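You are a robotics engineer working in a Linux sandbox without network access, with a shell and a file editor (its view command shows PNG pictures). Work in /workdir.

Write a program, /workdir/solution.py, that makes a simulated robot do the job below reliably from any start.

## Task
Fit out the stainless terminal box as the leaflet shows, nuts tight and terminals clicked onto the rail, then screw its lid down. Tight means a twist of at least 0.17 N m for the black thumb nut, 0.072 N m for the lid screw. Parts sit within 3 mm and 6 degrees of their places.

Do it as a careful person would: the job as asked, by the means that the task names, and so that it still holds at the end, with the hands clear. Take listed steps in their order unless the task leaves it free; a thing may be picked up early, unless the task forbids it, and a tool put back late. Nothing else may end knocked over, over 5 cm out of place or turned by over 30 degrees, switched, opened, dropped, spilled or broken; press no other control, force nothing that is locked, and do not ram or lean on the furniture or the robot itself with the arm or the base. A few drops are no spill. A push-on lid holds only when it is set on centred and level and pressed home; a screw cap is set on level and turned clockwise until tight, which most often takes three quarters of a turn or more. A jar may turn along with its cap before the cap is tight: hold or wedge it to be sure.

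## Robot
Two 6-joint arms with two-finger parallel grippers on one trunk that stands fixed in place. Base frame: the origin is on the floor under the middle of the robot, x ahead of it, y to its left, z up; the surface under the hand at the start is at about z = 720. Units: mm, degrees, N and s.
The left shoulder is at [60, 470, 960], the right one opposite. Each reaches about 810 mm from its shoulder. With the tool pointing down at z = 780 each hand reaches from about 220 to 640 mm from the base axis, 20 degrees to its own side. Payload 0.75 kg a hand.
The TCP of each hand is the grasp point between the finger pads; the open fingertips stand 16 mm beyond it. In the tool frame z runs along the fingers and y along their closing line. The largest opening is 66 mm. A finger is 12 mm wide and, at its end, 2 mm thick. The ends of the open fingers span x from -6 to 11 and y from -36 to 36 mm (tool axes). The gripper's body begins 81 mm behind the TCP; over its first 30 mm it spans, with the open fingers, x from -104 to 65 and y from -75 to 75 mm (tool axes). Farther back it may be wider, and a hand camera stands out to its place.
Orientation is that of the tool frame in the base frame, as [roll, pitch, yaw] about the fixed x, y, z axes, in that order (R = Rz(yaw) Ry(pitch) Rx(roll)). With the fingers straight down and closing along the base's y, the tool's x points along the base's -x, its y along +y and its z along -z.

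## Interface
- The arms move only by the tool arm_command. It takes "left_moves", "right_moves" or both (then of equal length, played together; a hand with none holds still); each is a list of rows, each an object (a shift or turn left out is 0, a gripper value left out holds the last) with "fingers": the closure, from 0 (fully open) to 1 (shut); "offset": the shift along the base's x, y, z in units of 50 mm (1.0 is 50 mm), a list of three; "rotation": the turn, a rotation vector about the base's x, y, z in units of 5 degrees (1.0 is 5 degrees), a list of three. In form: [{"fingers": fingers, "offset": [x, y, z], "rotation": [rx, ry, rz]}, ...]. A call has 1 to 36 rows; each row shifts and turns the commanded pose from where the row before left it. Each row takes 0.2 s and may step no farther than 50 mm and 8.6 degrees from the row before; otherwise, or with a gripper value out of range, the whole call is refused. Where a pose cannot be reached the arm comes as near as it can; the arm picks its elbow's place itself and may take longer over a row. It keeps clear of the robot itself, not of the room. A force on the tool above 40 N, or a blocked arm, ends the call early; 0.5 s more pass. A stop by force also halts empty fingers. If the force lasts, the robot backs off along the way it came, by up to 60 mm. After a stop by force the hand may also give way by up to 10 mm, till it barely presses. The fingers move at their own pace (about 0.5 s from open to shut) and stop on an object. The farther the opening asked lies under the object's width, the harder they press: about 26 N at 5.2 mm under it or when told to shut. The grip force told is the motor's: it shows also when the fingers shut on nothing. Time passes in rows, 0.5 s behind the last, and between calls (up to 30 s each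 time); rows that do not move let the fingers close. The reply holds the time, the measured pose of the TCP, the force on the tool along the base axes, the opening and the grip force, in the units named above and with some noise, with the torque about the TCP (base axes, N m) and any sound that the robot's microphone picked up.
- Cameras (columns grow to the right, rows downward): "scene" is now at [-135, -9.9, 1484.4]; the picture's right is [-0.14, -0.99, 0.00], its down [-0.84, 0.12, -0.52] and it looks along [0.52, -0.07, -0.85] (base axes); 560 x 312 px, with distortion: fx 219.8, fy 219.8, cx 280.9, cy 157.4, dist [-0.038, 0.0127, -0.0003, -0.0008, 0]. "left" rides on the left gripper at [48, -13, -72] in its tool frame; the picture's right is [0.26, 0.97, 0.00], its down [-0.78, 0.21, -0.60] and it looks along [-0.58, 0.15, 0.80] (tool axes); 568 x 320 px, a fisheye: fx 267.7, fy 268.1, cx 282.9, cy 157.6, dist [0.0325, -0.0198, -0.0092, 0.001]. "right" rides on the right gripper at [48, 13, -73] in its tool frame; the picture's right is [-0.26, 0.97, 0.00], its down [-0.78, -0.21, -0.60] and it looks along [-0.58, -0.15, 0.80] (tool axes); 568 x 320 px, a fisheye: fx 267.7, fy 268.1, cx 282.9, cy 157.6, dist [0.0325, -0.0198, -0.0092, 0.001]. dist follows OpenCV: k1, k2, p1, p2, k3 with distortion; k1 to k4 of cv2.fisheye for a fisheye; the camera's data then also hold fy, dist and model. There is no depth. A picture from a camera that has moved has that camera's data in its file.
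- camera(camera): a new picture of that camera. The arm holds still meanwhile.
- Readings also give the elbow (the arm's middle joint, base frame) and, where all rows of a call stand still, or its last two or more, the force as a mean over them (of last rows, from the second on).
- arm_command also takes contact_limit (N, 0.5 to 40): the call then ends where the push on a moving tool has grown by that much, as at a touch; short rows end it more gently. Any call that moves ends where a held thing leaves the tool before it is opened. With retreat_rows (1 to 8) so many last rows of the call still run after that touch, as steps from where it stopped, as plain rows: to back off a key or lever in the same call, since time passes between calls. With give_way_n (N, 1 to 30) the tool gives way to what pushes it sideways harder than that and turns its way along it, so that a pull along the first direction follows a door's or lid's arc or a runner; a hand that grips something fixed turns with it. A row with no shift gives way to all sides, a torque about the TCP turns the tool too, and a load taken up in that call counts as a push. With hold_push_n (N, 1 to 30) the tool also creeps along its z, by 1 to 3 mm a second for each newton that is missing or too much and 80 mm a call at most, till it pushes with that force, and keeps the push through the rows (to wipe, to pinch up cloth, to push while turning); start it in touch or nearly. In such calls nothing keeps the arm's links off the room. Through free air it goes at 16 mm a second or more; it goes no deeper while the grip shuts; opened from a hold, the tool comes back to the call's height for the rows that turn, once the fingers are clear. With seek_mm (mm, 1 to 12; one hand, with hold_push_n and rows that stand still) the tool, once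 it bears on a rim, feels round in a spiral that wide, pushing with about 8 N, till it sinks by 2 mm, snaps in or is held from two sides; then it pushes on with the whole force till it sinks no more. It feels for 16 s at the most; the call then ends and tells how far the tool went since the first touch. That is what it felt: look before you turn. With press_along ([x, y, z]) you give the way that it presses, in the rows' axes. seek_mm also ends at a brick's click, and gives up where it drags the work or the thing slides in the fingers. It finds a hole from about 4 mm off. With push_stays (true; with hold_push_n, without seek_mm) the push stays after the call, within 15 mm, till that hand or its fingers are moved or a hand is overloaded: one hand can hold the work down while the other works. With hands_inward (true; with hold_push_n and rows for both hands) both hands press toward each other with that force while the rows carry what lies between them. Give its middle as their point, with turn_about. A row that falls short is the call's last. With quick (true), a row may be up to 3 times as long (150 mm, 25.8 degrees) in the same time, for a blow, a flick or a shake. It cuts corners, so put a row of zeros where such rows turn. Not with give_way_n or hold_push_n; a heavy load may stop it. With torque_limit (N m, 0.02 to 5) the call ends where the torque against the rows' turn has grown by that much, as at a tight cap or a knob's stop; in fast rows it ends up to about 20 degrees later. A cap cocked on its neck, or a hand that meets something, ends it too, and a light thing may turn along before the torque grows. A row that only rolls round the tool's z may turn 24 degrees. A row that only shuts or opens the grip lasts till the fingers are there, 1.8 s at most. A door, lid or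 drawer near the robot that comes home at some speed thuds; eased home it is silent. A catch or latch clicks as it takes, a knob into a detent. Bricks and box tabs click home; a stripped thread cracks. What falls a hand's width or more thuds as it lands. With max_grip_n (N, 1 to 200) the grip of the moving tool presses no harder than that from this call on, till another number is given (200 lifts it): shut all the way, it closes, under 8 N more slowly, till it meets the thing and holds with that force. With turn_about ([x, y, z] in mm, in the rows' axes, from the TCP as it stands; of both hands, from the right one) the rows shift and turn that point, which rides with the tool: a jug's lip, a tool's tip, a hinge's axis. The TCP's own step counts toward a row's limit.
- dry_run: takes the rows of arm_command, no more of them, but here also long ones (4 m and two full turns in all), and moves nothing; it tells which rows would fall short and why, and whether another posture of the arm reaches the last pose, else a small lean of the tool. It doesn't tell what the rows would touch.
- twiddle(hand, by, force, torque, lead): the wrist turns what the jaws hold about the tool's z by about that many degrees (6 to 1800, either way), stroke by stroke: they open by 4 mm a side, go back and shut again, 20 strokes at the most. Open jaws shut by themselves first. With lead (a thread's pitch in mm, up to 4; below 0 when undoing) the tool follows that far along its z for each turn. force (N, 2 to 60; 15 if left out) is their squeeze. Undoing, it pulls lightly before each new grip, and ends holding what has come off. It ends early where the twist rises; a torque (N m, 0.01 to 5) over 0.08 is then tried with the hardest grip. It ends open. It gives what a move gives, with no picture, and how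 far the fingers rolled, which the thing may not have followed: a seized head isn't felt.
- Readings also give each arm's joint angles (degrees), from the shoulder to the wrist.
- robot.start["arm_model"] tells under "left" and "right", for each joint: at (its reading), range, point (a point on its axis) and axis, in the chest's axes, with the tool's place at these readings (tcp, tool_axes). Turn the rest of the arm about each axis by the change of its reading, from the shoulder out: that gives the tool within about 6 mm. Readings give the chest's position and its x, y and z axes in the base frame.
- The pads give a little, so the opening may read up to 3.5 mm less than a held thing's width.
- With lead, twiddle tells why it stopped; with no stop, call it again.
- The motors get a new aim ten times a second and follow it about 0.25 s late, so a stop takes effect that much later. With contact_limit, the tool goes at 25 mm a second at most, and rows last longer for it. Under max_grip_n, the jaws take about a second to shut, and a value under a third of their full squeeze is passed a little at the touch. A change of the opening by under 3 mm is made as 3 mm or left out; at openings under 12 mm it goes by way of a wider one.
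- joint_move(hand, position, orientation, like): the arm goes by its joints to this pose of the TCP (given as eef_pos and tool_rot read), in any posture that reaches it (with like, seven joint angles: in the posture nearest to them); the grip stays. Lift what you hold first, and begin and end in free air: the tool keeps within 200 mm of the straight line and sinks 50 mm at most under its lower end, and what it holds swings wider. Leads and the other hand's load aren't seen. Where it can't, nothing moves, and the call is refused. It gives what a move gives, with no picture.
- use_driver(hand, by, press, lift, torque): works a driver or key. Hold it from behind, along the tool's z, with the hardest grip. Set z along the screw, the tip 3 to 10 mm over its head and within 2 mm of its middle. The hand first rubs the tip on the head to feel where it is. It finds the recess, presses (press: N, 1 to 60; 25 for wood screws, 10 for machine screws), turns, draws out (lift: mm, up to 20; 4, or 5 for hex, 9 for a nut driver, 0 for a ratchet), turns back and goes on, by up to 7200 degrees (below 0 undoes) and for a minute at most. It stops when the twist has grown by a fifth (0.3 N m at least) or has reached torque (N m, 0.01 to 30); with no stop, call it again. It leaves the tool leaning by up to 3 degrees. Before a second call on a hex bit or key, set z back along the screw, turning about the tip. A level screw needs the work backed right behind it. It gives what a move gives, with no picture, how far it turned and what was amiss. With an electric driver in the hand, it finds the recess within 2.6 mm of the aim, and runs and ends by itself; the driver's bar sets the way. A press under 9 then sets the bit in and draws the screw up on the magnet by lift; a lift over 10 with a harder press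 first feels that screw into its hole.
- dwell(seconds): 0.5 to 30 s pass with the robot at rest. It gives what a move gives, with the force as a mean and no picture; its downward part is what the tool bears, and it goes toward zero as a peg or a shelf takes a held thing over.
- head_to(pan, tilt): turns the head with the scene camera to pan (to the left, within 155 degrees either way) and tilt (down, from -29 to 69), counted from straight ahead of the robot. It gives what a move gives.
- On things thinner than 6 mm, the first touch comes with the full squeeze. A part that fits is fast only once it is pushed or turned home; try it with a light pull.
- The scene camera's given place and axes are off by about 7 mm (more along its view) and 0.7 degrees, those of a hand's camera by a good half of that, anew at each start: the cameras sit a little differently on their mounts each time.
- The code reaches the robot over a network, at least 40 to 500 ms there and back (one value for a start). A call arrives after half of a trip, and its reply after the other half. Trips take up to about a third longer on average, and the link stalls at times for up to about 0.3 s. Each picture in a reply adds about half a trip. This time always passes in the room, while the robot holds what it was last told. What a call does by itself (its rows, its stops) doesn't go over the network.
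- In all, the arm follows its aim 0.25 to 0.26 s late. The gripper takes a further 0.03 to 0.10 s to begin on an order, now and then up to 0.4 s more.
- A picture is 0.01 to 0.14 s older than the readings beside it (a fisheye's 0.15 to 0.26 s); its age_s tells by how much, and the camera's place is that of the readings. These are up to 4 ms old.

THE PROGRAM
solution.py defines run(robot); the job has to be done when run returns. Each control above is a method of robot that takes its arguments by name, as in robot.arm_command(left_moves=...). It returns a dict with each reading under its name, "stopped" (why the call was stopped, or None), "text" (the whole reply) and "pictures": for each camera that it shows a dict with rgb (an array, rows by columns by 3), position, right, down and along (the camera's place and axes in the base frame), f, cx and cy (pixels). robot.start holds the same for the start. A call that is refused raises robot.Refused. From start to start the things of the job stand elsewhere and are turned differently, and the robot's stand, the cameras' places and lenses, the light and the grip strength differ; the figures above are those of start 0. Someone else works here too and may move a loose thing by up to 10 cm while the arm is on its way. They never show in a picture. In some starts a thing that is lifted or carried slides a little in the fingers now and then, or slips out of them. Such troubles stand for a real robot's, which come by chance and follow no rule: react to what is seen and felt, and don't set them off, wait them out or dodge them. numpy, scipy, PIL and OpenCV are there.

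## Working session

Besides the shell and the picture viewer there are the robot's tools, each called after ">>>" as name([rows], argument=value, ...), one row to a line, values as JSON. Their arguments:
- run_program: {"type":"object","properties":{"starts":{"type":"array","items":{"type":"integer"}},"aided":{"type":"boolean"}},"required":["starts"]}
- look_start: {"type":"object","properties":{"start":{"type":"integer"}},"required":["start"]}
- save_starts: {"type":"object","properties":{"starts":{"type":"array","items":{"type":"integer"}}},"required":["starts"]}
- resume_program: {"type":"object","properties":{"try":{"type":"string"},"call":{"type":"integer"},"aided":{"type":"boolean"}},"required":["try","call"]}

Start 0 reads:
time: 0.0
left_eef_pos: [344.8, 77.5, 1015.2]
left_tool_rot: [179.0, -0.8, 179.8]
left_ft_force: [-0.3, 0.7, 1.1]
left_torque: [0.02, 0.0, 0.0]
left_gripper_width: 66.1
left_grip_force: 0.0
left_joint angles: [54.0, 27.2, 0.0, 59.9, 0.1, 94.2, 53.8]
left_elbow: [171.9, 316.0, 1200.0]
right_eef_pos: [353.7, -222.7, 1029.8]
right_tool_rot: [-179.2, -0.8, -180.0]
right_ft_force: [-0.4, 0.3, 0.2]
right_torque: [0.0, 0.04, -0.02]
right_gripper_width: 66.1
right_grip_force: 0.2
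right_joint angles: [40.1, 5.6, 0.0, 88.8, 0.0, 86.7, 40.0]
right_elbow: [127.9, -413.0, 1253.1]
chest position: [-0.0, 0.0, 960.1]
chest axes: [[1.0, 0.0, 0.0], [0.0, 1.0, 0.0], [0.0, 0.0, 1.0]]
head pan, tilt: [-7.8, 58.4]
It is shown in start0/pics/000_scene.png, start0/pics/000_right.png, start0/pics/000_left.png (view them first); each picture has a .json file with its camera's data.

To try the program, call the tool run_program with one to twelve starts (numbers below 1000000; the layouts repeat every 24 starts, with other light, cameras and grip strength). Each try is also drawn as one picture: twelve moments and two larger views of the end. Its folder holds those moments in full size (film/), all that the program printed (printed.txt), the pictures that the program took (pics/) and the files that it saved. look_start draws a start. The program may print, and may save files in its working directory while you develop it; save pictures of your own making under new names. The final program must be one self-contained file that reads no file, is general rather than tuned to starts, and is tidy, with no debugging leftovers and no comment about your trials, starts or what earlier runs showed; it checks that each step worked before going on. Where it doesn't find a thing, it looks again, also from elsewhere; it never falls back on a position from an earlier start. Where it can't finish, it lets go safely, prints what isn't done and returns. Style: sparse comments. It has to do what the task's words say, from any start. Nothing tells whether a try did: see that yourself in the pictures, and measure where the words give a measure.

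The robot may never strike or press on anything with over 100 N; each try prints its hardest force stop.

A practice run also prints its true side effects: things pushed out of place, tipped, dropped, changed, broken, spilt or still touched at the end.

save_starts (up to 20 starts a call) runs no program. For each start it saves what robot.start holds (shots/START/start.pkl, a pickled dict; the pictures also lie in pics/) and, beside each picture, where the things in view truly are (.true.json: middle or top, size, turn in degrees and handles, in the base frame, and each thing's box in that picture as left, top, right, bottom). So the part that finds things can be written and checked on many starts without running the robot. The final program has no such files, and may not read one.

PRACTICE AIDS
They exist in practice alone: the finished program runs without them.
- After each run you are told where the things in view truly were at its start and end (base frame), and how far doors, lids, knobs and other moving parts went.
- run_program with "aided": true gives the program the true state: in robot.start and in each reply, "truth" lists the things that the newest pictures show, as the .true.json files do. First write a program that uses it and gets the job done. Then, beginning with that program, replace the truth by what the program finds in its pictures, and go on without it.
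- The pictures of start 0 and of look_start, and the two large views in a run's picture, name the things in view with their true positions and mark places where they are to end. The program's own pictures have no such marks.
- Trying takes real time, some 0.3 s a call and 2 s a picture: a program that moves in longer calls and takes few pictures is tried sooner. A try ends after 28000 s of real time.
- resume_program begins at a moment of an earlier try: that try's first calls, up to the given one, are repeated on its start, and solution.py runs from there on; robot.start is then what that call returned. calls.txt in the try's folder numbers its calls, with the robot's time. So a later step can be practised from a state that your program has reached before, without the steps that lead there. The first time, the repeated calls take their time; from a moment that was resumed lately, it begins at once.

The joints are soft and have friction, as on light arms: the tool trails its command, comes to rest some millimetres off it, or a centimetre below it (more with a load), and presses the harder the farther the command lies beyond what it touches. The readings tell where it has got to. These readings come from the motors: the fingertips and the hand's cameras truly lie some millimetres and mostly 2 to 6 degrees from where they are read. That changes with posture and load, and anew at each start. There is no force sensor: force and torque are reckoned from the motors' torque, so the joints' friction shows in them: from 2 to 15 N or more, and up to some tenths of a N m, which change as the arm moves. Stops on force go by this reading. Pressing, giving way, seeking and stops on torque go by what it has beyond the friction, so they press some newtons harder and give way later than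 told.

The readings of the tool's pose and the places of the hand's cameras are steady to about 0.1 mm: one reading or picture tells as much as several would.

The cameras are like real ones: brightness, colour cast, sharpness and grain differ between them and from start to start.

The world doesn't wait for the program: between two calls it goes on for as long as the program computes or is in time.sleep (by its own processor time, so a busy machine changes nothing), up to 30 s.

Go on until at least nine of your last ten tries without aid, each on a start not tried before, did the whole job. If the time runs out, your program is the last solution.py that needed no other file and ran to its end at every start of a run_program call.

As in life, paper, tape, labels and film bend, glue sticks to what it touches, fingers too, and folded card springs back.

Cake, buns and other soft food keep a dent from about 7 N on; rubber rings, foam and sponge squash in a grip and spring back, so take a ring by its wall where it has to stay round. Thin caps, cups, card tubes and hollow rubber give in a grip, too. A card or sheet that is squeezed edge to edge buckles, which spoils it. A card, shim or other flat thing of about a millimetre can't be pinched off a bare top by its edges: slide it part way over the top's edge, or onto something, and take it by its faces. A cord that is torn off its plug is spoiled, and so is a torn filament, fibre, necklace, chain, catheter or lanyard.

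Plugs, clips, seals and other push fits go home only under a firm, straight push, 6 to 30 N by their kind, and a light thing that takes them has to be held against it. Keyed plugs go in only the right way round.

```bash
cd /workdir; ls -laR . | head -50; nproc; free -g; python3 -c "import cv2, scipy, numpy; print(cv2.__version__, scipy.__version__, numpy.__version__)"; pip list 2>/dev/null
```

```text
.:
total 16
drwxr-xr-x  4 agent agent 4096 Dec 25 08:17 .
drwxr-xr-x 22 root  root  4096 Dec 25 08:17 ..
drwxr-xr-x  2 agent agent 4096 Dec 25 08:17 pics
drwxr-xr-x  3 agent agent 4096 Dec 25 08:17 start0

./pics:
total 8
drwxr-xr-x 2 agent agent 4096 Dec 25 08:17 .
drwxr-xr-x 4 agent agent 4096 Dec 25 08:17 ..

./start0:
total 12
drwxr-xr-x 3 agent agent 4096 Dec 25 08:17 .
drwxr-xr-x 4 agent agent 4096 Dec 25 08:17 ..
drwxr-xr-x 2 agent agent 4096 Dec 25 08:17 pics

./start0/pics:
total 792
drwxr-xr-x 2 agent agent   4096 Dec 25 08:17 .
drwxr-xr-x 3 agent agent   4096 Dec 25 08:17 ..
-rw-r--r-- 1 agent agent    271 Jan  1  1970 000_left.json
-rw-r--r-- 1 agent agent 292090 Jan  1  1970 000_left.png
-rw-r--r-- 1 agent agent    275 Jan  1  1970 000_right.json
-rw-r--r-- 1 agent agent 248338 Jan  1  1970 000_right.png
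-rw-r--r-- 1 agent agent    275 Jan  1  1970 000_scene.json
-rw-r--r-- 1 agent agent 242915 Jan  1  1970 000_scene.png
2
               total        used        free      shared  buff/cache   available
Mem:               3           0           3           0           0           3
Swap:              0           0           0
4.12.0 1.16.1 2.3.5
```

View /workdir/start0/pics/000_scene.png

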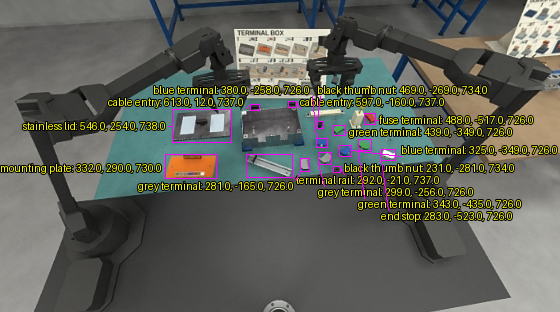

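View /workdir/start0/pics/000_right.png

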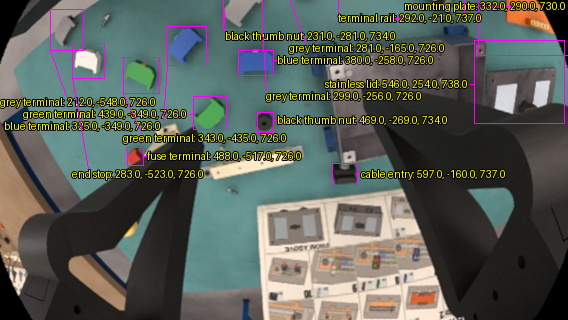

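View /workdir/start0/pics/000_left.png

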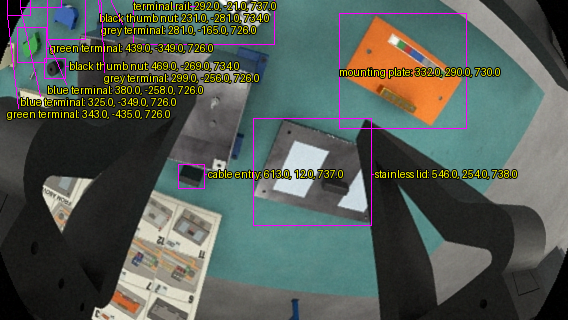

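>>> save_starts(starts=[0,1,2,3,4,5,6,7,8,9,10,11,12,13,14,15,16,17,18,19])

```text
shots/0: start.pkl, pics/000_scene.true.json, pics/000_right.true.json, pics/000_left.true.json
shots/1: start.pkl, pics/000_scene.true.json, pics/000_right.true.json, pics/000_left.true.json
shots/2: start.pkl, pics/000_scene.true.json, pics/000_right.true.json, pics/000_left.true.json
shots/3: start.pkl, pics/000_scene.true.json, pics/000_right.true.json, pics/000_left.true.json
shots/4: start.pkl, pics/000_scene.true.json, pics/000_right.true.json, pics/000_left.true.json
shots/5: start.pkl, pics/000_scene.true.json, pics/000_right.true.json, pics/000_left.true.json
shots/6: start.pkl, pics/000_scene.true.json, pics/000_right.true.json, pics/000_left.true.json
shots/7: start.pkl, pics/000_scene.true.json, pics/000_right.true.json, pics/000_left.true.json
shots/8: start.pkl, pics/000_scene.true.json, pics/000_right.true.json, pics/000_left.true.json
shots/9: start.pkl, pics/000_scene.true.json, pics/000_right.true.json, pics/000_left.true.json
shots/10: start.pkl, pics/000_scene.true.json, pics/000_right.true.json, pics/000_left.true.json
shots/11: start.pkl, pics/000_scene.true.json, pics/000_right.true.json, pics/000_left.true.json
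shots/12: start.pkl, pics/000_scene.true.json, pics/000_right.true.json, pics/000_left.true.json
shots/13: start.pkl, pics/000_scene.true.json, pics/000_right.true.json, pics/000_left.true.json
shots/14: start.pkl, pics/000_scene.true.json, pics/000_right.true.json, pics/000_left.true.json
shots/15: start.pkl, pics/000_scene.true.json, pics/000_right.true.json, pics/000_left.true.json
shots/16: start.pkl, pics/000_scene.true.json, pics/000_right.true.json, pics/000_left.true.json
shots/17: start.pkl, pics/000_scene.true.json, pics/000_right.true.json, pics/000_left.true.json
shots/18: start.pkl, pics/000_scene.true.json, pics/000_right.true.json, pics/000_left.true.json
shots/19: start.pkl, pics/000_scene.true.json, pics/000_right.true.json, pics/000_left.true.json
```

```bash
cd /workdir; cat start0/pics/*.json; ls shots shots/0 shots/0/pics
```

```text
{"position": [297.9, 64.0, 1088.1], "right": [-0.2526, 0.9674, 0.0206], "down": [0.7853, 0.1925, 0.5885], "along": [0.5653, 0.1647, -0.8083], "f": 267.7, "cx": 282.9, "cy": 157.6, "fy": 268.1, "dist": [0.0325, -0.0198, -0.0092, 0.001], "model": "fisheye", "age_s": 0.183}{"position": [306.4, -209.1, 1103.8], "right": [0.2551, 0.9667, -0.0179], "down": [0.7851, -0.1964, 0.5874], "along": [0.5643, -0.1639, -0.8091], "f": 267.7, "cx": 282.9, "cy": 157.6, "fy": 268.1, "dist": [0.0325, -0.0198, -0.0092, 0.001], "model": "fisheye", "age_s": 0.163}{"position": [-135.0, -9.9, 1484.4], "right": [-0.1353, -0.9908, 0.0], "down": [-0.8442, 0.1153, -0.5235], "along": [0.5187, -0.0708, -0.852], "f": 219.8, "cx": 280.9, "cy": 157.4, "fy": 219.8, "dist": [-0.038, 0.0127, -0.0003, -0.0008, 0], "model": "radial", "age_s": 0.108}shots:
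0
1
10
11
12
13
14
15
16
17
18
19
2
3
4
5
6
7
8
9

shots/0:
pics
start.pkl

shots/0/pics:
000_left.json
000_left.png
000_left.true.json
000_right.json
000_right.png
000_right.true.json
000_scene.json
000_scene.png
000_scene.true.json
```

```bash
cd /workdir; cat shots/0/pics/000_scene.true.json; echo; python3 -c "
import pickle
d=pickle.load(open('shots/0/start.pkl','rb'))
for k,v in d.items():
    if k=='pictures':
        for c,p in v.items(): print(c,{a:(b if a!='rgb' else b.shape) for a,b in p.items()})
    else: print(k,repr(v))
"
```

```text
{"time_s": 0.0, "things": [{"name": "mounting plate", "centre": [332.0, 290.0, 730.0], "size": [188.0, 100.0, 21.0], "yaw": -96.0, "tilt": 0, "foot_top_z": [720.0, 741.0], "box": [165, 154, 216, 178]}, {"name": "terminal rail", "centre": [292.0, -21.0, 737.0], "size": [184.0, 35.0, 34.0], "yaw": -120.0, "tilt": 0, "foot_top_z": [720.0, 754.0], "box": [246, 154, 292, 177]}, {"name": "cable entry", "centre": [613.0, 12.0, 737.0], "size": [38.0, 27.0, 34.0], "yaw": 84.0, "tilt": 0, "foot_top_z": [720.0, 754.0], "box": [250, 104, 259, 110]}, {"name": "cable entry", "centre": [597.0, -160.0, 737.0], "size": [38.0, 27.0, 34.0], "yaw": -101.0, "tilt": 0, "foot_top_z": [720.0, 754.0], "box": [288, 101, 296, 107]}, {"name": "stainless lid", "centre": [546.0, 254.0, 738.0], "size": [248.0, 158.0, 37.0], "yaw": -92.0, "tilt": 0, "foot_top_z": [720.0, 757.0], "box": [172, 109, 231, 142]}, {"name": "black thumb nut", "centre": [231.0, -281.0, 734.0], "size": [24.0, 24.0, 28.0], "yaw": 161.0, "tilt": 0, "foot_top_z": [720.0, 748.0], "box": [333, 166, 340, 172]}, {"name": "black thumb nut", "centre": [469.0, -269.0, 734.0], "size": [24.0, 24.0, 28.0], "yaw": -42.0, "tilt": 0, "foot_top_z": [720.0, 748.0], "box": [317, 121, 323, 128]}, {"name":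 "green terminal", "centre": [439.0, -349.0, 726.0], "size": [12.0, 48.0, 33.0], "yaw": 27.0, "tilt": 90, "foot_top_z": [720.0, 732.0], "box": [333, 125, 345, 135]}, {"name": "grey terminal", "centre": [281.0, -165.0, 726.0], "size": [12.0, 48.0, 33.0], "yaw": 86.0, "tilt": 90, "foot_top_z": [720.0, 732.0], "box": [300, 158, 309, 171]}, {"name": "grey terminal", "centre": [299.0, -256.0, 726.0], "size": [12.0, 48.0, 33.0], "yaw": -145.0, "tilt": 90, "foot_top_z": [720.0, 732.0], "box": [318, 152, 331, 164]}, {"name": "grey terminal", "centre": [212.0, -548.0, 726.0], "size": [12.0, 48.0, 33.0], "yaw": -169.0, "tilt": 90, "foot_top_z": [720.0, 732.0]}, {"name": "blue terminal", "centre": [380.0, -258.0, 726.0], "size": [12.0, 48.0, 33.0], "yaw": 166.0, "tilt": 90, "foot_top_z": [720.0, 732.0], "box": [316, 138, 327, 147]}, {"name": "blue terminal", "centre": [325.0, -349.0, 726.0], "size": [12.0, 48.0, 33.0], "yaw": -151.0, "tilt": 90, "foot_top_z": [720.0, 732.0], "box": [339, 145, 351, 156]}, {"name": "fuse terminal", "centre": [488.0, -517.0, 726.0], "size": [12.0, 48.0, 33.0], "yaw": -72.0, "tilt": 90, "foot_top_z": [720.0, 732.0], "box": [364, 113, 375, 124]}, {"name": "green terminal", "centre": [343.0, -435.0, 726.0], "size": [12.0, 48.0, 33.0], "yaw": 135.0, "tilt": 90, "foot_top_z": [720.0, 732.0], "box": [358, 139, 371, 150]}, {"name": "end stop", "centre": [283.0, -523.0, 726.0], "size": [12.0, 48.0, 33.0], "yaw": 142.0, "tilt": 90, "foot_top_z": [720.0, 732.0], "box": [381, 149, 395, 160]}]}
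stopped None
text 'time: 0.0\nleft_eef_pos: [344.8, 77.5, 1015.2]\nleft_tool_rot: [179.0, -0.8, 179.8]\nleft_ft_force: [-0.3, 0.7, 1.1]\nleft_torque: [0.02, 0.0, 0.0]\nleft_gripper_width: 66.1\nleft_grip_force: 0.0\nleft_joint angles: [54.0, 27.2, 0.0, 59.9, 0.1, 94.2, 53.8]\nleft_elbow: [171.9, 316.0, 1200.0]\nright_eef_pos: [353.7, -222.7, 1029.8]\nright_tool_rot: [-179.2, -0.8, -180.0]\nright_ft_force: [-0.4, 0.3, 0.2]\nright_torque: [0.0, 0.04, -0.02]\nright_gripper_width: 66.1\nright_grip_force: 0.2\nright_joint angles: [40.1, 5.6, 0.0, 88.8, 0.0, 86.7, 40.0]\nright_elbow: [127.9, -413.0, 1253.1]\nchest position: [-0.0, 0.0, 960.1]\nchest axes: [[1.0, 0.0, 0.0], [0.0, 1.0, 0.0], [0.0, 0.0, 1.0]]\nhead pan, tilt: [-7.8, 58.4]'
time 0.0
left_eef_pos [344.8, 77.5, 1015.2]
left_tool_rot [179.0, -0.8, 179.8]
left_ft_force [-0.3, 0.7, 1.1]
left_torque [0.02, 0.0, 0.0]
left_gripper_width 66.1
left_grip_force 0.0
left_joint angles [54.0, 27.2, 0.0, 59.9, 0.1, 94.2, 53.8]
left_elbow [171.9, 316.0, 1200.0]
right_eef_pos [353.7, -222.7, 1029.8]
right_tool_rot [-179.2, -0.8, -180.0]
right_ft_force [-0.4, 0.3, 0.2]
right_torque [0.0, 0.04, -0.02]
right_gripper_width 66.1
right_grip_force 0.2
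right_joint angles [40.1, 5.6, 0.0, 88.8, 0.0, 86.7, 40.0]
right_elbow [127.9, -413.0, 1253.1]
chest position [-0.0, 0.0, 960.1]
chest axes [[1.0, 0.0, 0.0], [0.0, 1.0, 0.0], [0.0, 0.0, 1.0]]
head pan, tilt [-7.8, 58.4]
scene {'position': array([-135. ,   -9.9, 1484.4]), 'right': array([-0.1353, -0.9908,  0.    ]), 'down': array([-0.8442,  0.1153, -0.5235]), 'along': array([ 0.5187, -0.0708, -0.852 ]), 'f': 219.8, 'cx': 280.9, 'cy': 157.4, 'fy': 219.8, 'dist': array([-0.038 ,  0.0127, -0.0003, -0.0008,  0.    ]), 'model': 'radial', 'age_s': 0.108, 'rgb': (312, 560, 3)}
right {'position': array([ 306.4, -209.1, 1103.8]), 'right': array([ 0.2551,  0.9667, -0.0179]), 'down': array([ 0.7851, -0.1964,  0.5874]), 'along': array([ 0.5643, -0.1639, -0.8091]), 'f': 267.7, 'cx': 282.9, 'cy': 157.6, 'fy': 268.1, 'dist': array([ 0.0325, -0.0198, -0.0092,  0.001 ]), 'model': 'fisheye', 'age_s': 0.163, 'rgb': (320, 568, 3)}
left {'position': array([ 297.9,   64. , 1088.1]), 'right': array([-0.2526,  0.9674,  0.0206]), 'down': array([0.7853, 0.1925, 0.5885]), 'along': array([ 0.5653,  0.1647, -0.8083]), 'f': 267.7, 'cx': 282.9, 'cy': 157.6, 'fy': 268.1, 'dist': array([ 0.0325, -0.0198, -0.0092,  0.001 ]), 'model': 'fisheye', 'age_s': 0.183, 'rgb': (320, 568, 3)}
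arm_model {'left': {'at': [54.02, 27.17, 0.0, 59.94, 0.08, 94.22, 53.77], 'range': [[-175.0, 175.0], [-104.0, 70.0], [0.0, 0.0], [2.0, 178.0], [-175.0, 175.0], [-105.0, 126.0], [-175.0, 175.0]], 'point': [[60.0, 470.0, -48.1], [60.0, 470.0, 0.0], [60.0, 470.0, 0.0], [171.6, 316.3, 239.7], [289.0, 154.7, 249.8], [347.7, 73.8, 254.9], [346.1, 75.7, 150.1]], 'axis': [[0.0, 0.0, -1.0], [0.8092, 0.5876, 0.0], [0.0, 0.0, 0.0], [0.8092, 0.5876, 0.0], [-0.5868, 0.8081, -0.0505], [0.8092, 0.5875, -0.0013], [0.0147, -0.0179, 0.9997]], 'slides': [False, False, False, False, False, False, False], 'tcp': [344.8, 77.4, 55.2], 'tool_axes': [[-0.9999, 0.0035, 0.0139], [0.0037, 0.9998, 0.0179], [-0.0139, 0.0179, -0.9997]]}, 'right': {'at': [40.12, 5.63, 0.0, 88.8, -0.03, 86.74, 40.04], 'range': [[-175.0, 175.0], [-104.0, 70.0], [0.0, 0.0], [2.0, 178.0], [-175.0, 175.0], [-105.0, 126.0], [-175.0, 175.0]], 'point': [[60.0, -470.0, -48.0], [60.0, -470.0, 0.0], [60.0, -470.0, 0.0], [127.8, -412.9, 292.7], [280.3, -284.4, 277.3], [356.6, -220.1, 269.5], [354.9, -221.5, 164.8]], 'axis': [[0.0, 0.0, 1.0], [-0.6443, 0.7647, 0.0], [0.0, 0.0, 0.0], [-0.6443, 0.7647, 0.0], [0.7625, 0.6424, -0.0773], [-0.6444, 0.7647, -0.0005], [-0.0154, -0.0136, -0.9998]], 'slides': [False, False, False, False, False, False, False], 'tcp': [353.6, -222.8, 69.8], 'tool_axes': [[-0.9999, -0.0004, 0.0146], [-0.0006, 0.9999, -0.0136], [-0.0146, -0.0136, -0.9998]]}}
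```

```bash
cd /workdir; mkdir -p v; python3 -c "
import cv2
im=cv2.imread('shots/0/pics/000_scene.png')
cv2.imwrite('v/a.png',cv2.resize(im[10:210,130:440],None,fx=5,fy=5,interpolation=cv2.INTER_CUBIC))
im=cv2.imread('shots/0/pics/000_right.png')
cv2.imwrite('v/b.png',cv2.resize(im[::-1,::-1],None,fx=3,fy=3,interpolation=cv2.INTER_CUBIC))
im=cv2.imread('shots/0/pics/000_left.png')
cv2.imwrite('v/c.png',cv2.resize(im[::-1,::-1],None,fx=3,fy=3,interpolation=cv2.INTER_CUBIC))
"
```

```text
(no output)
```

View /workdir/v/a.png

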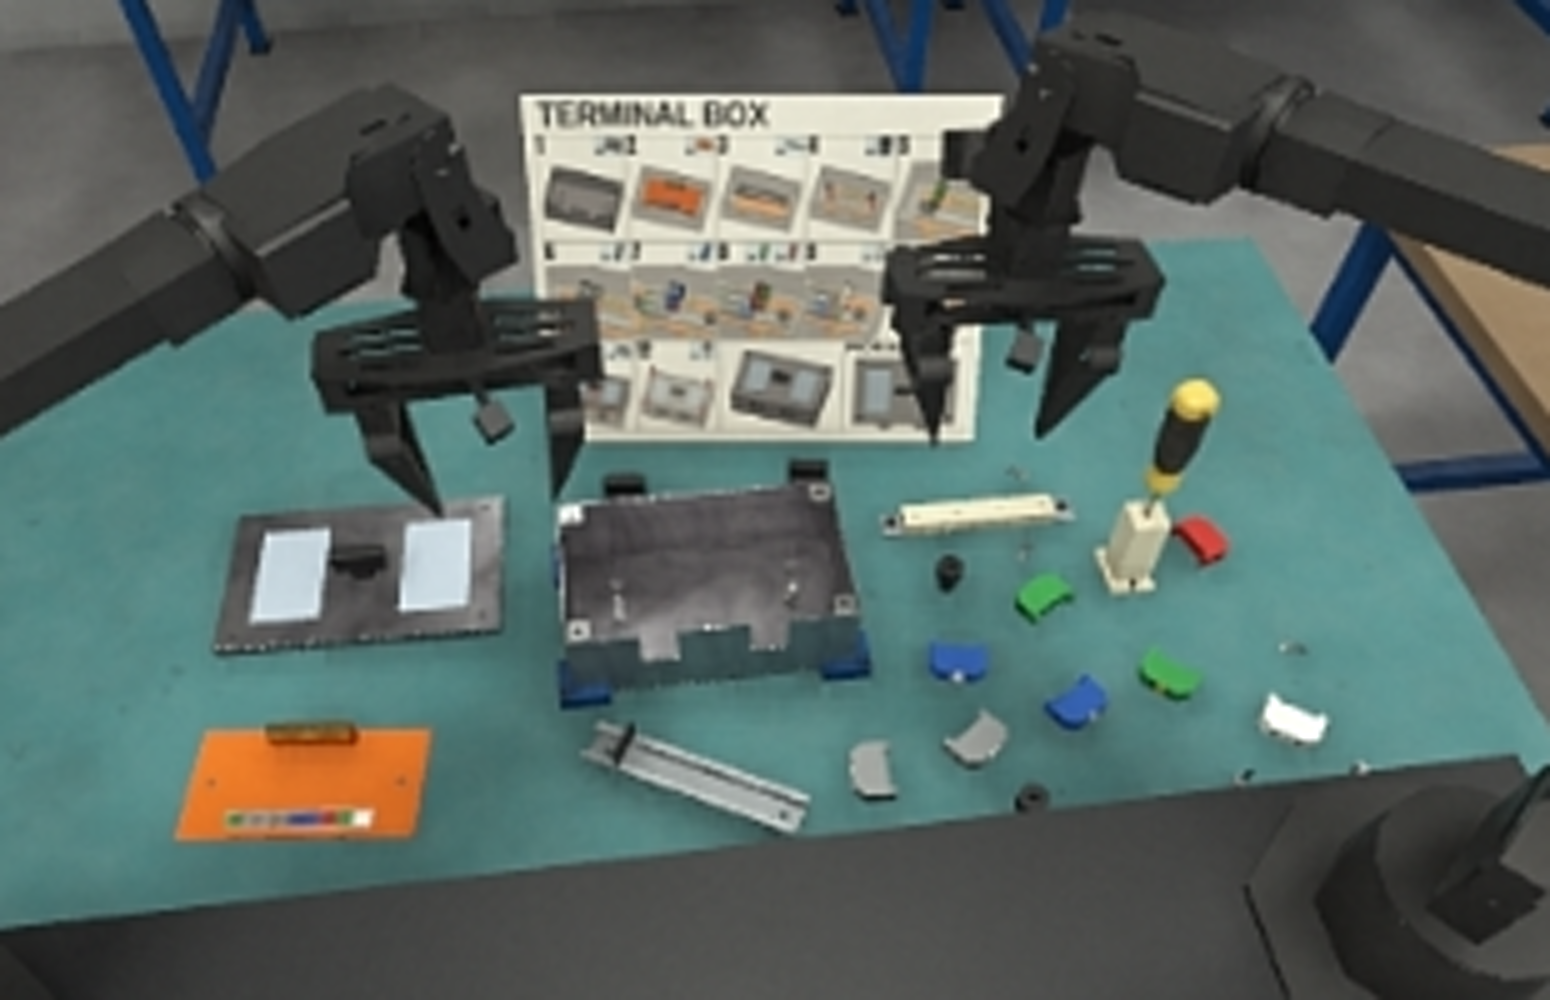

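View /workdir/v/b.png

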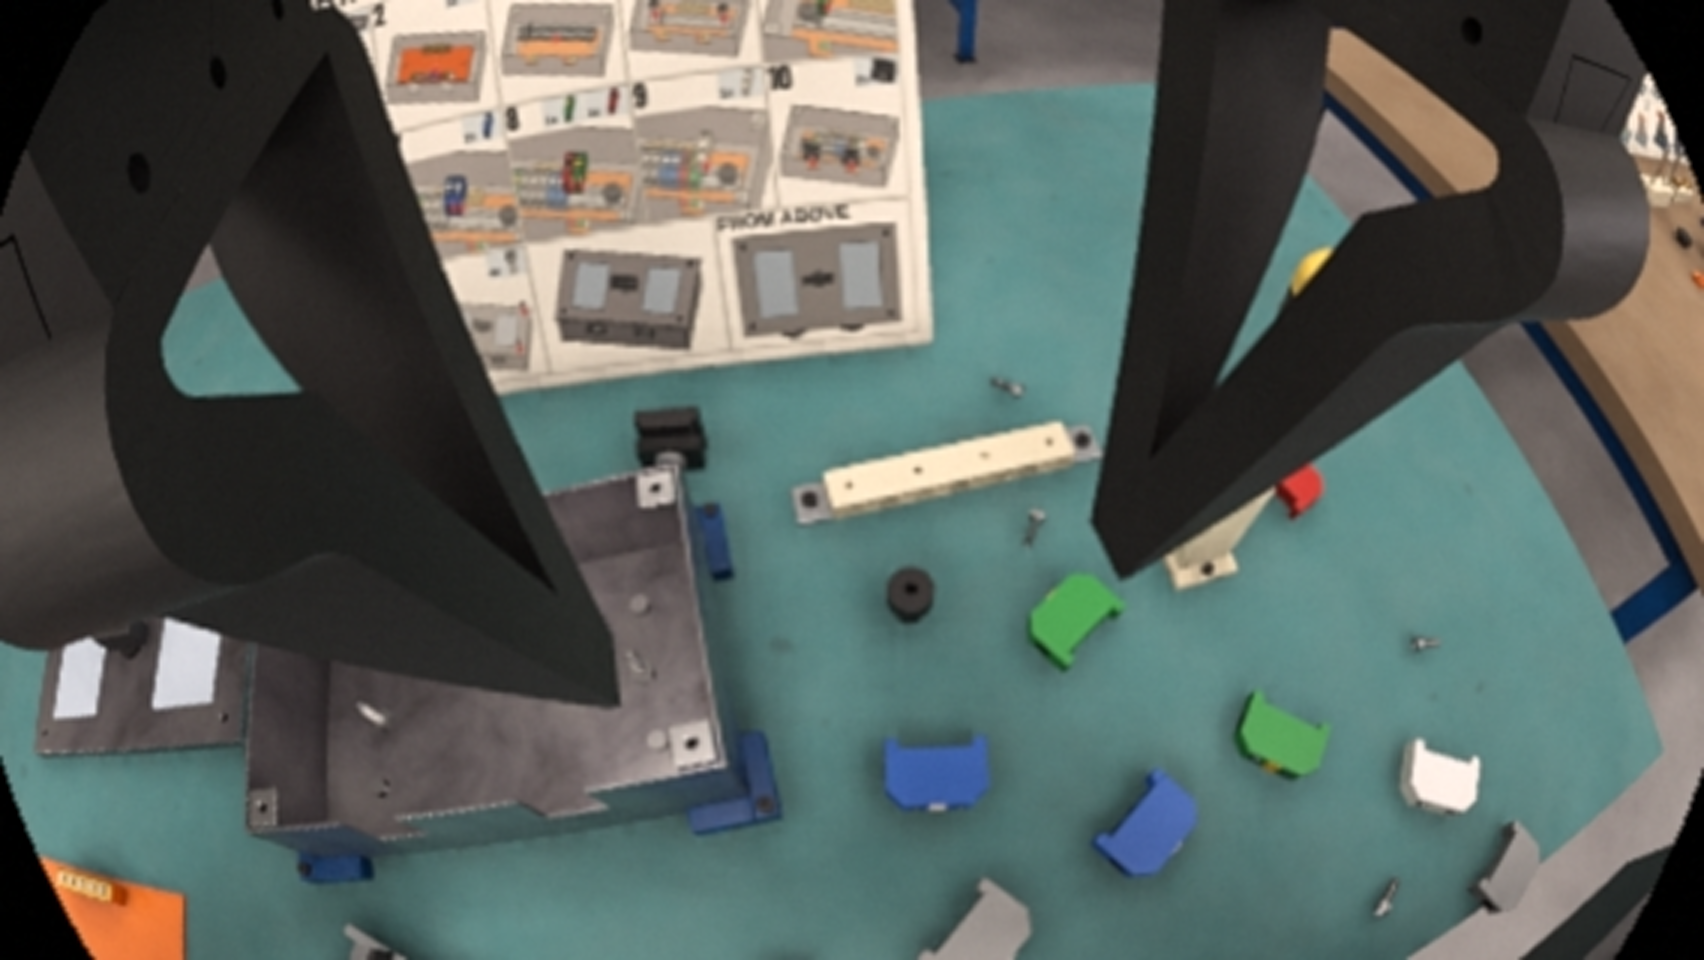

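View /workdir/v/c.png

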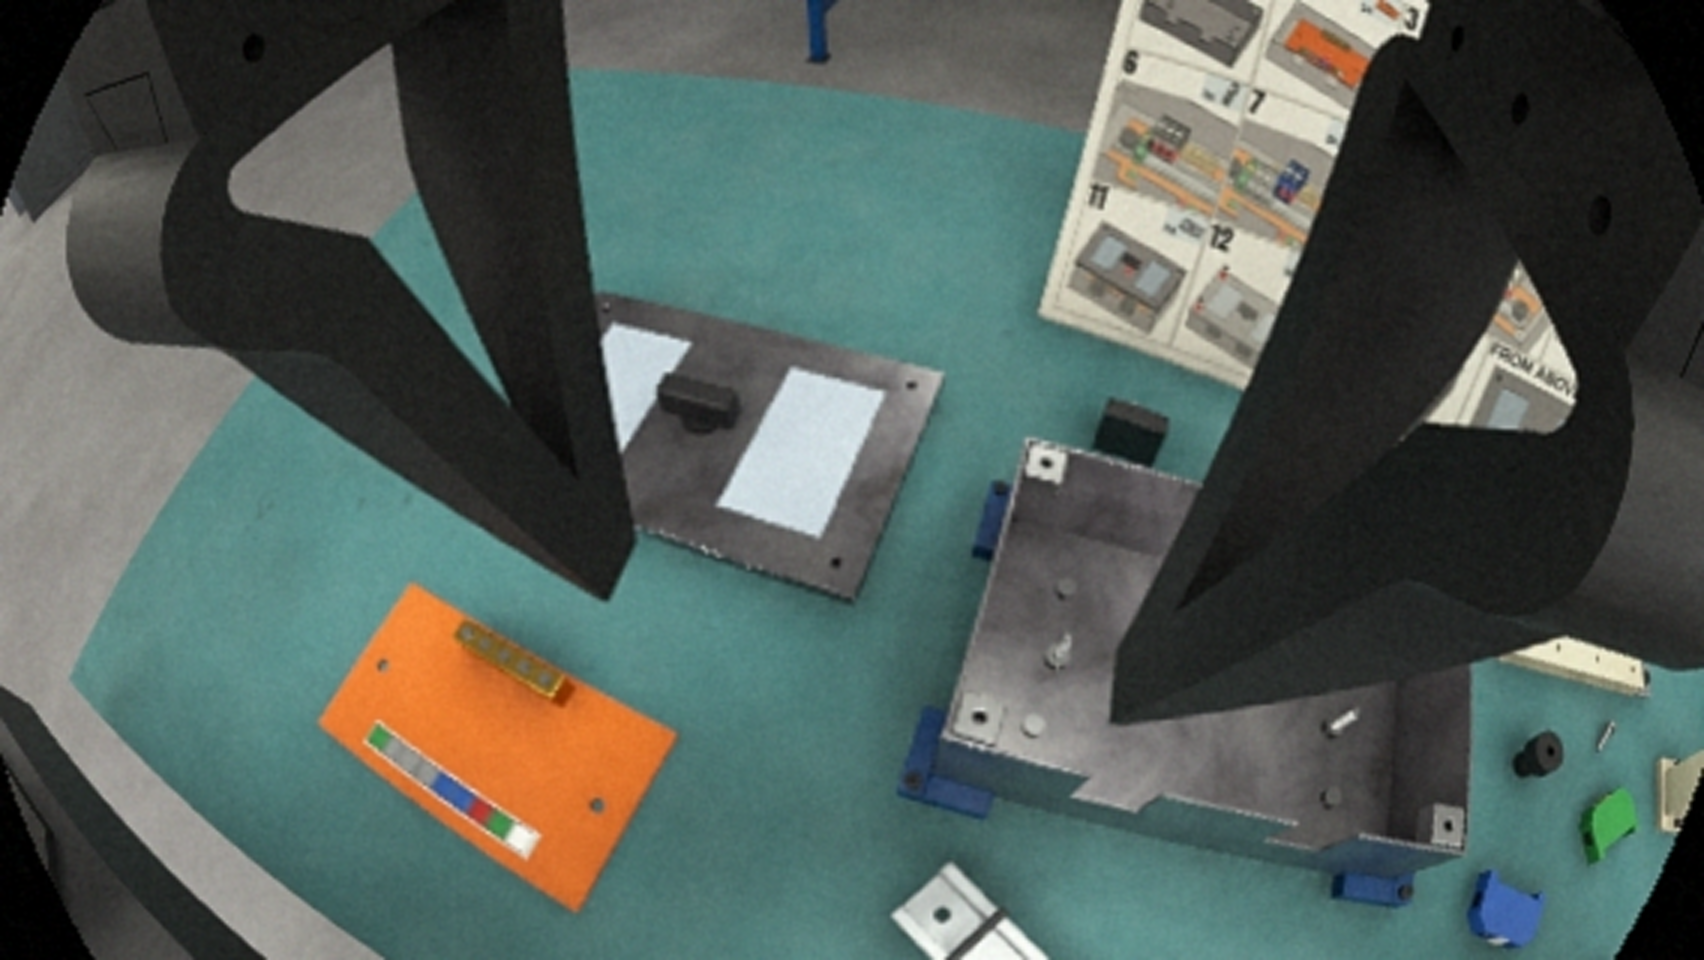

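>>> save_starts(starts=[20,21,22,23])

```text
shots/20: start.pkl, pics/000_scene.true.json, pics/000_right.true.json, pics/000_left.true.json
shots/21: start.pkl, pics/000_scene.true.json, pics/000_right.true.json, pics/000_left.true.json
shots/22: start.pkl, pics/000_scene.true.json, pics/000_right.true.json, pics/000_left.true.json
shots/23: start.pkl, pics/000_scene.true.json, pics/000_right.true.json, pics/000_left.true.json
```

```bash
cd /workdir; python3 -c "
import cv2, numpy as np
for g in range(3):
    ims=[cv2.resize(cv2.imread(f'shots/{i}/pics/000_scene.png')[20:220,110:450],None,fx=2.6,fy=2.6,interpolation=cv2.INTER_CUBIC) for i in range(g*6,g*6+6)]
    cv2.imwrite(f'v/g{g}.png',np.vstack([np.hstack(ims[i:i+2]) for i in (0,2,4)]))
"
```

```text
(no output)
```

View /workdir/v/g0.png

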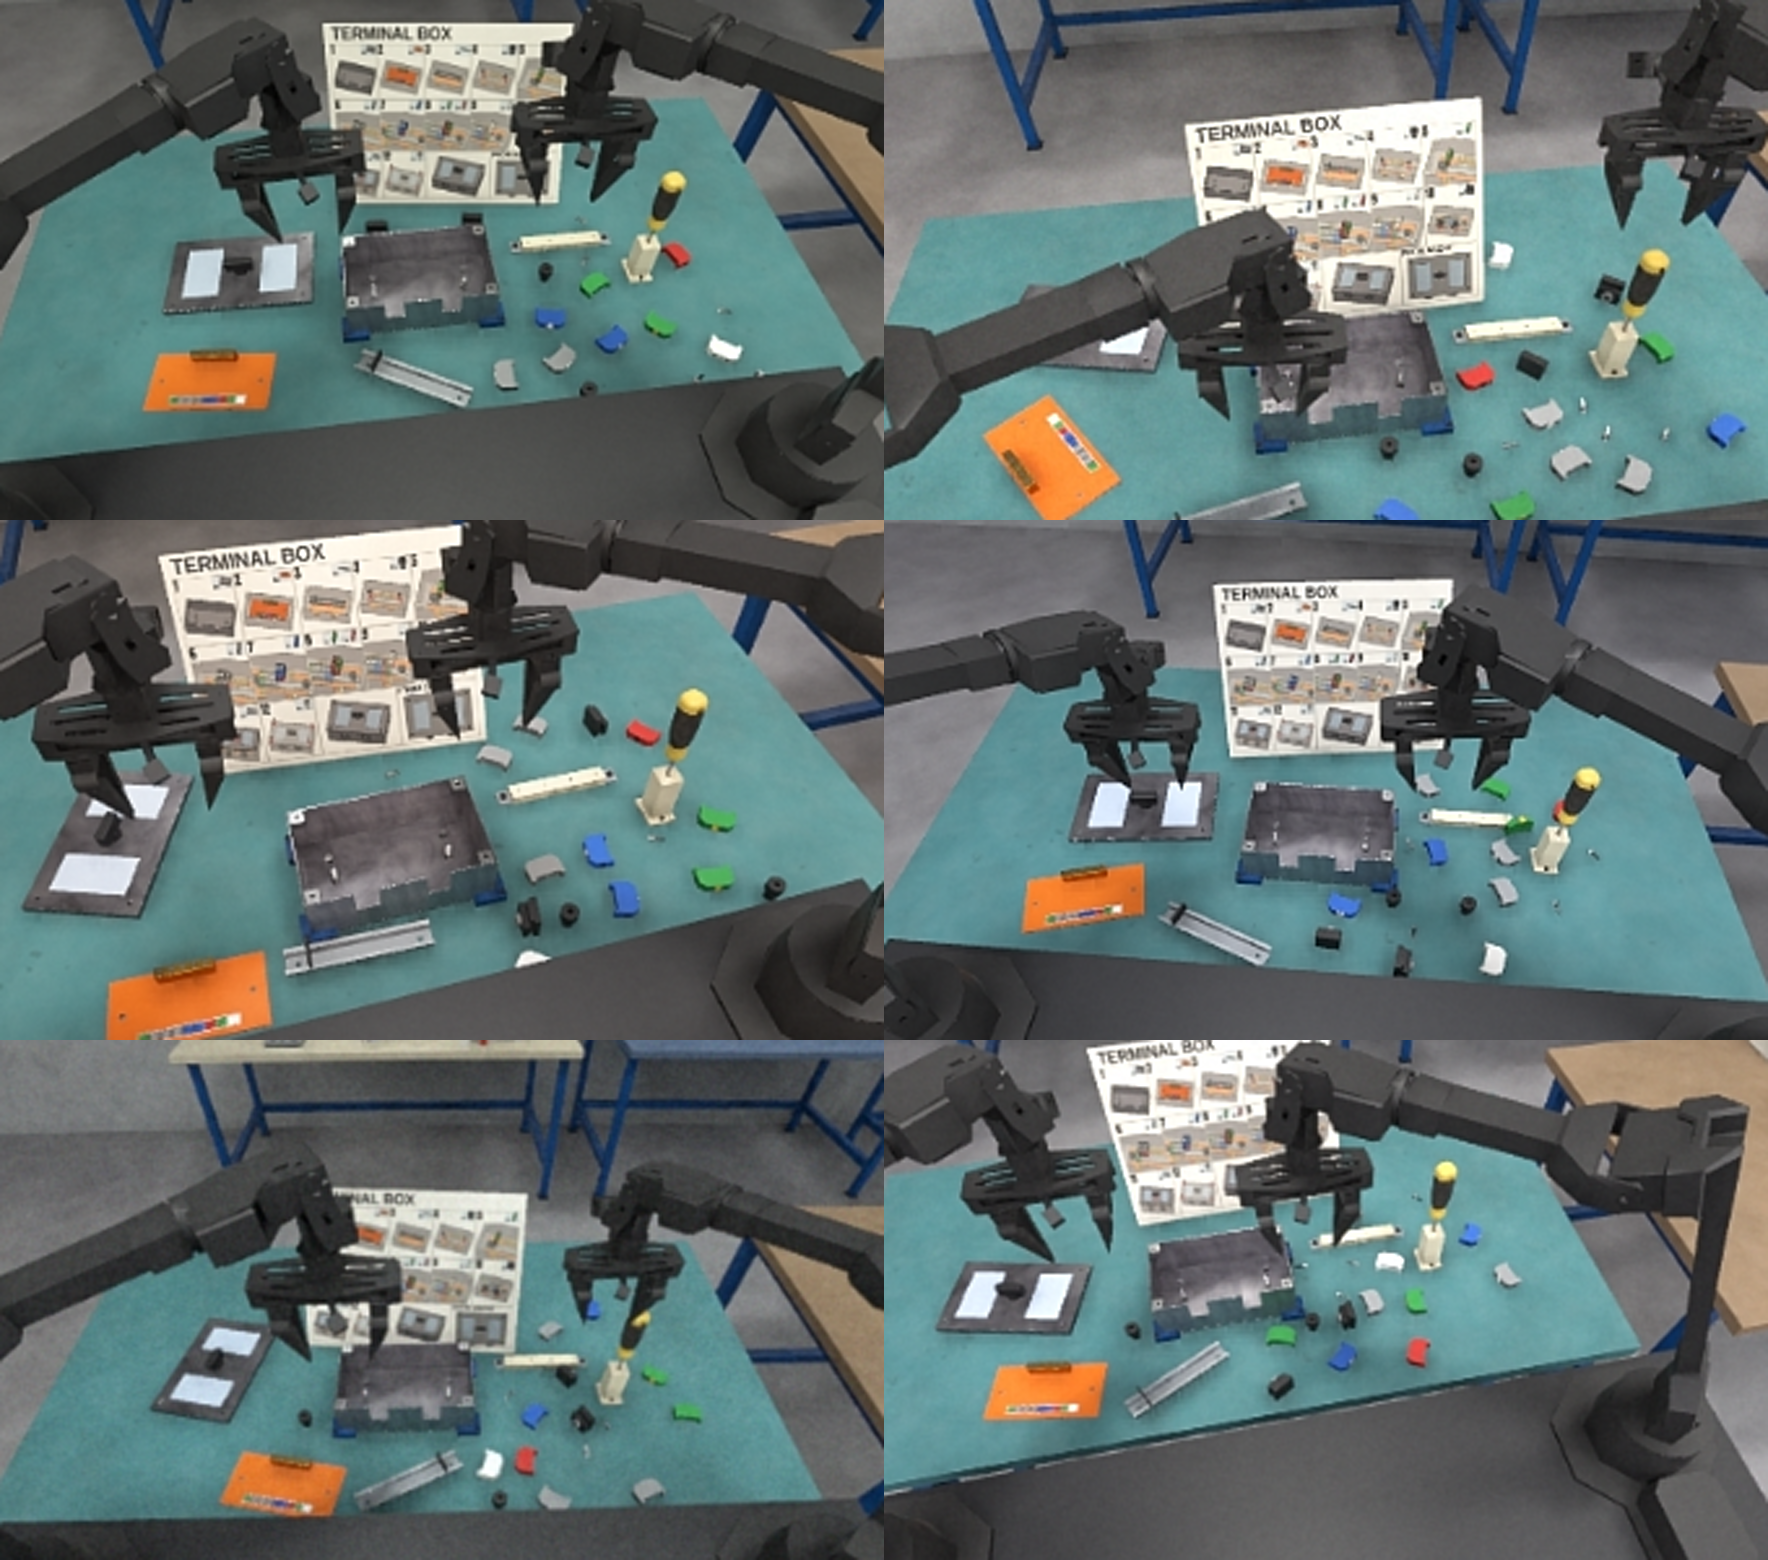

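>>> look_start(start=1)

```text
time: 0.0
left_eef_pos: [288.0, 2.1, 945.6]
left_tool_rot: [178.8, -0.6, 179.7]
left_ft_force: [0.1, -0.8, -0.1]
left_torque: [0.02, 0.03, 0.02]
left_gripper_width: 65.9
left_grip_force: 0.1
left_joint angles: [64.0, 36.5, 0.0, 57.5, 0.0, 87.4, 63.7]
left_elbow: [159.0, 267.0, 1166.0]
right_eef_pos: [410.8, -411.4, 1048.2]
right_tool_rot: [-179.8, -1.2, 180.0]
right_ft_force: [-0.3, -1.0, 1.2]
right_torque: [0.01, 0.02, -0.01]
right_gripper_width: 65.9
right_grip_force: 0.0
right_joint angles: [9.5, 0.1, 0.0, 92.2, 0.0, 89.0, 9.4]
right_elbow: [118.8, -460.0, 1260.1]
chest position: [-0.1, -0.1, 960.0]
chest axes: [[1.0, 0.0, 0.0], [0.0, 1.0, 0.0], [0.0, 0.0, 1.0]]
head pan, tilt: [-7.2, 49.9]
pictures: runs/003_start1/pics/000_scene.png, runs/003_start1/pics/000_right.png, runs/003_start1/pics/000_left.png
```

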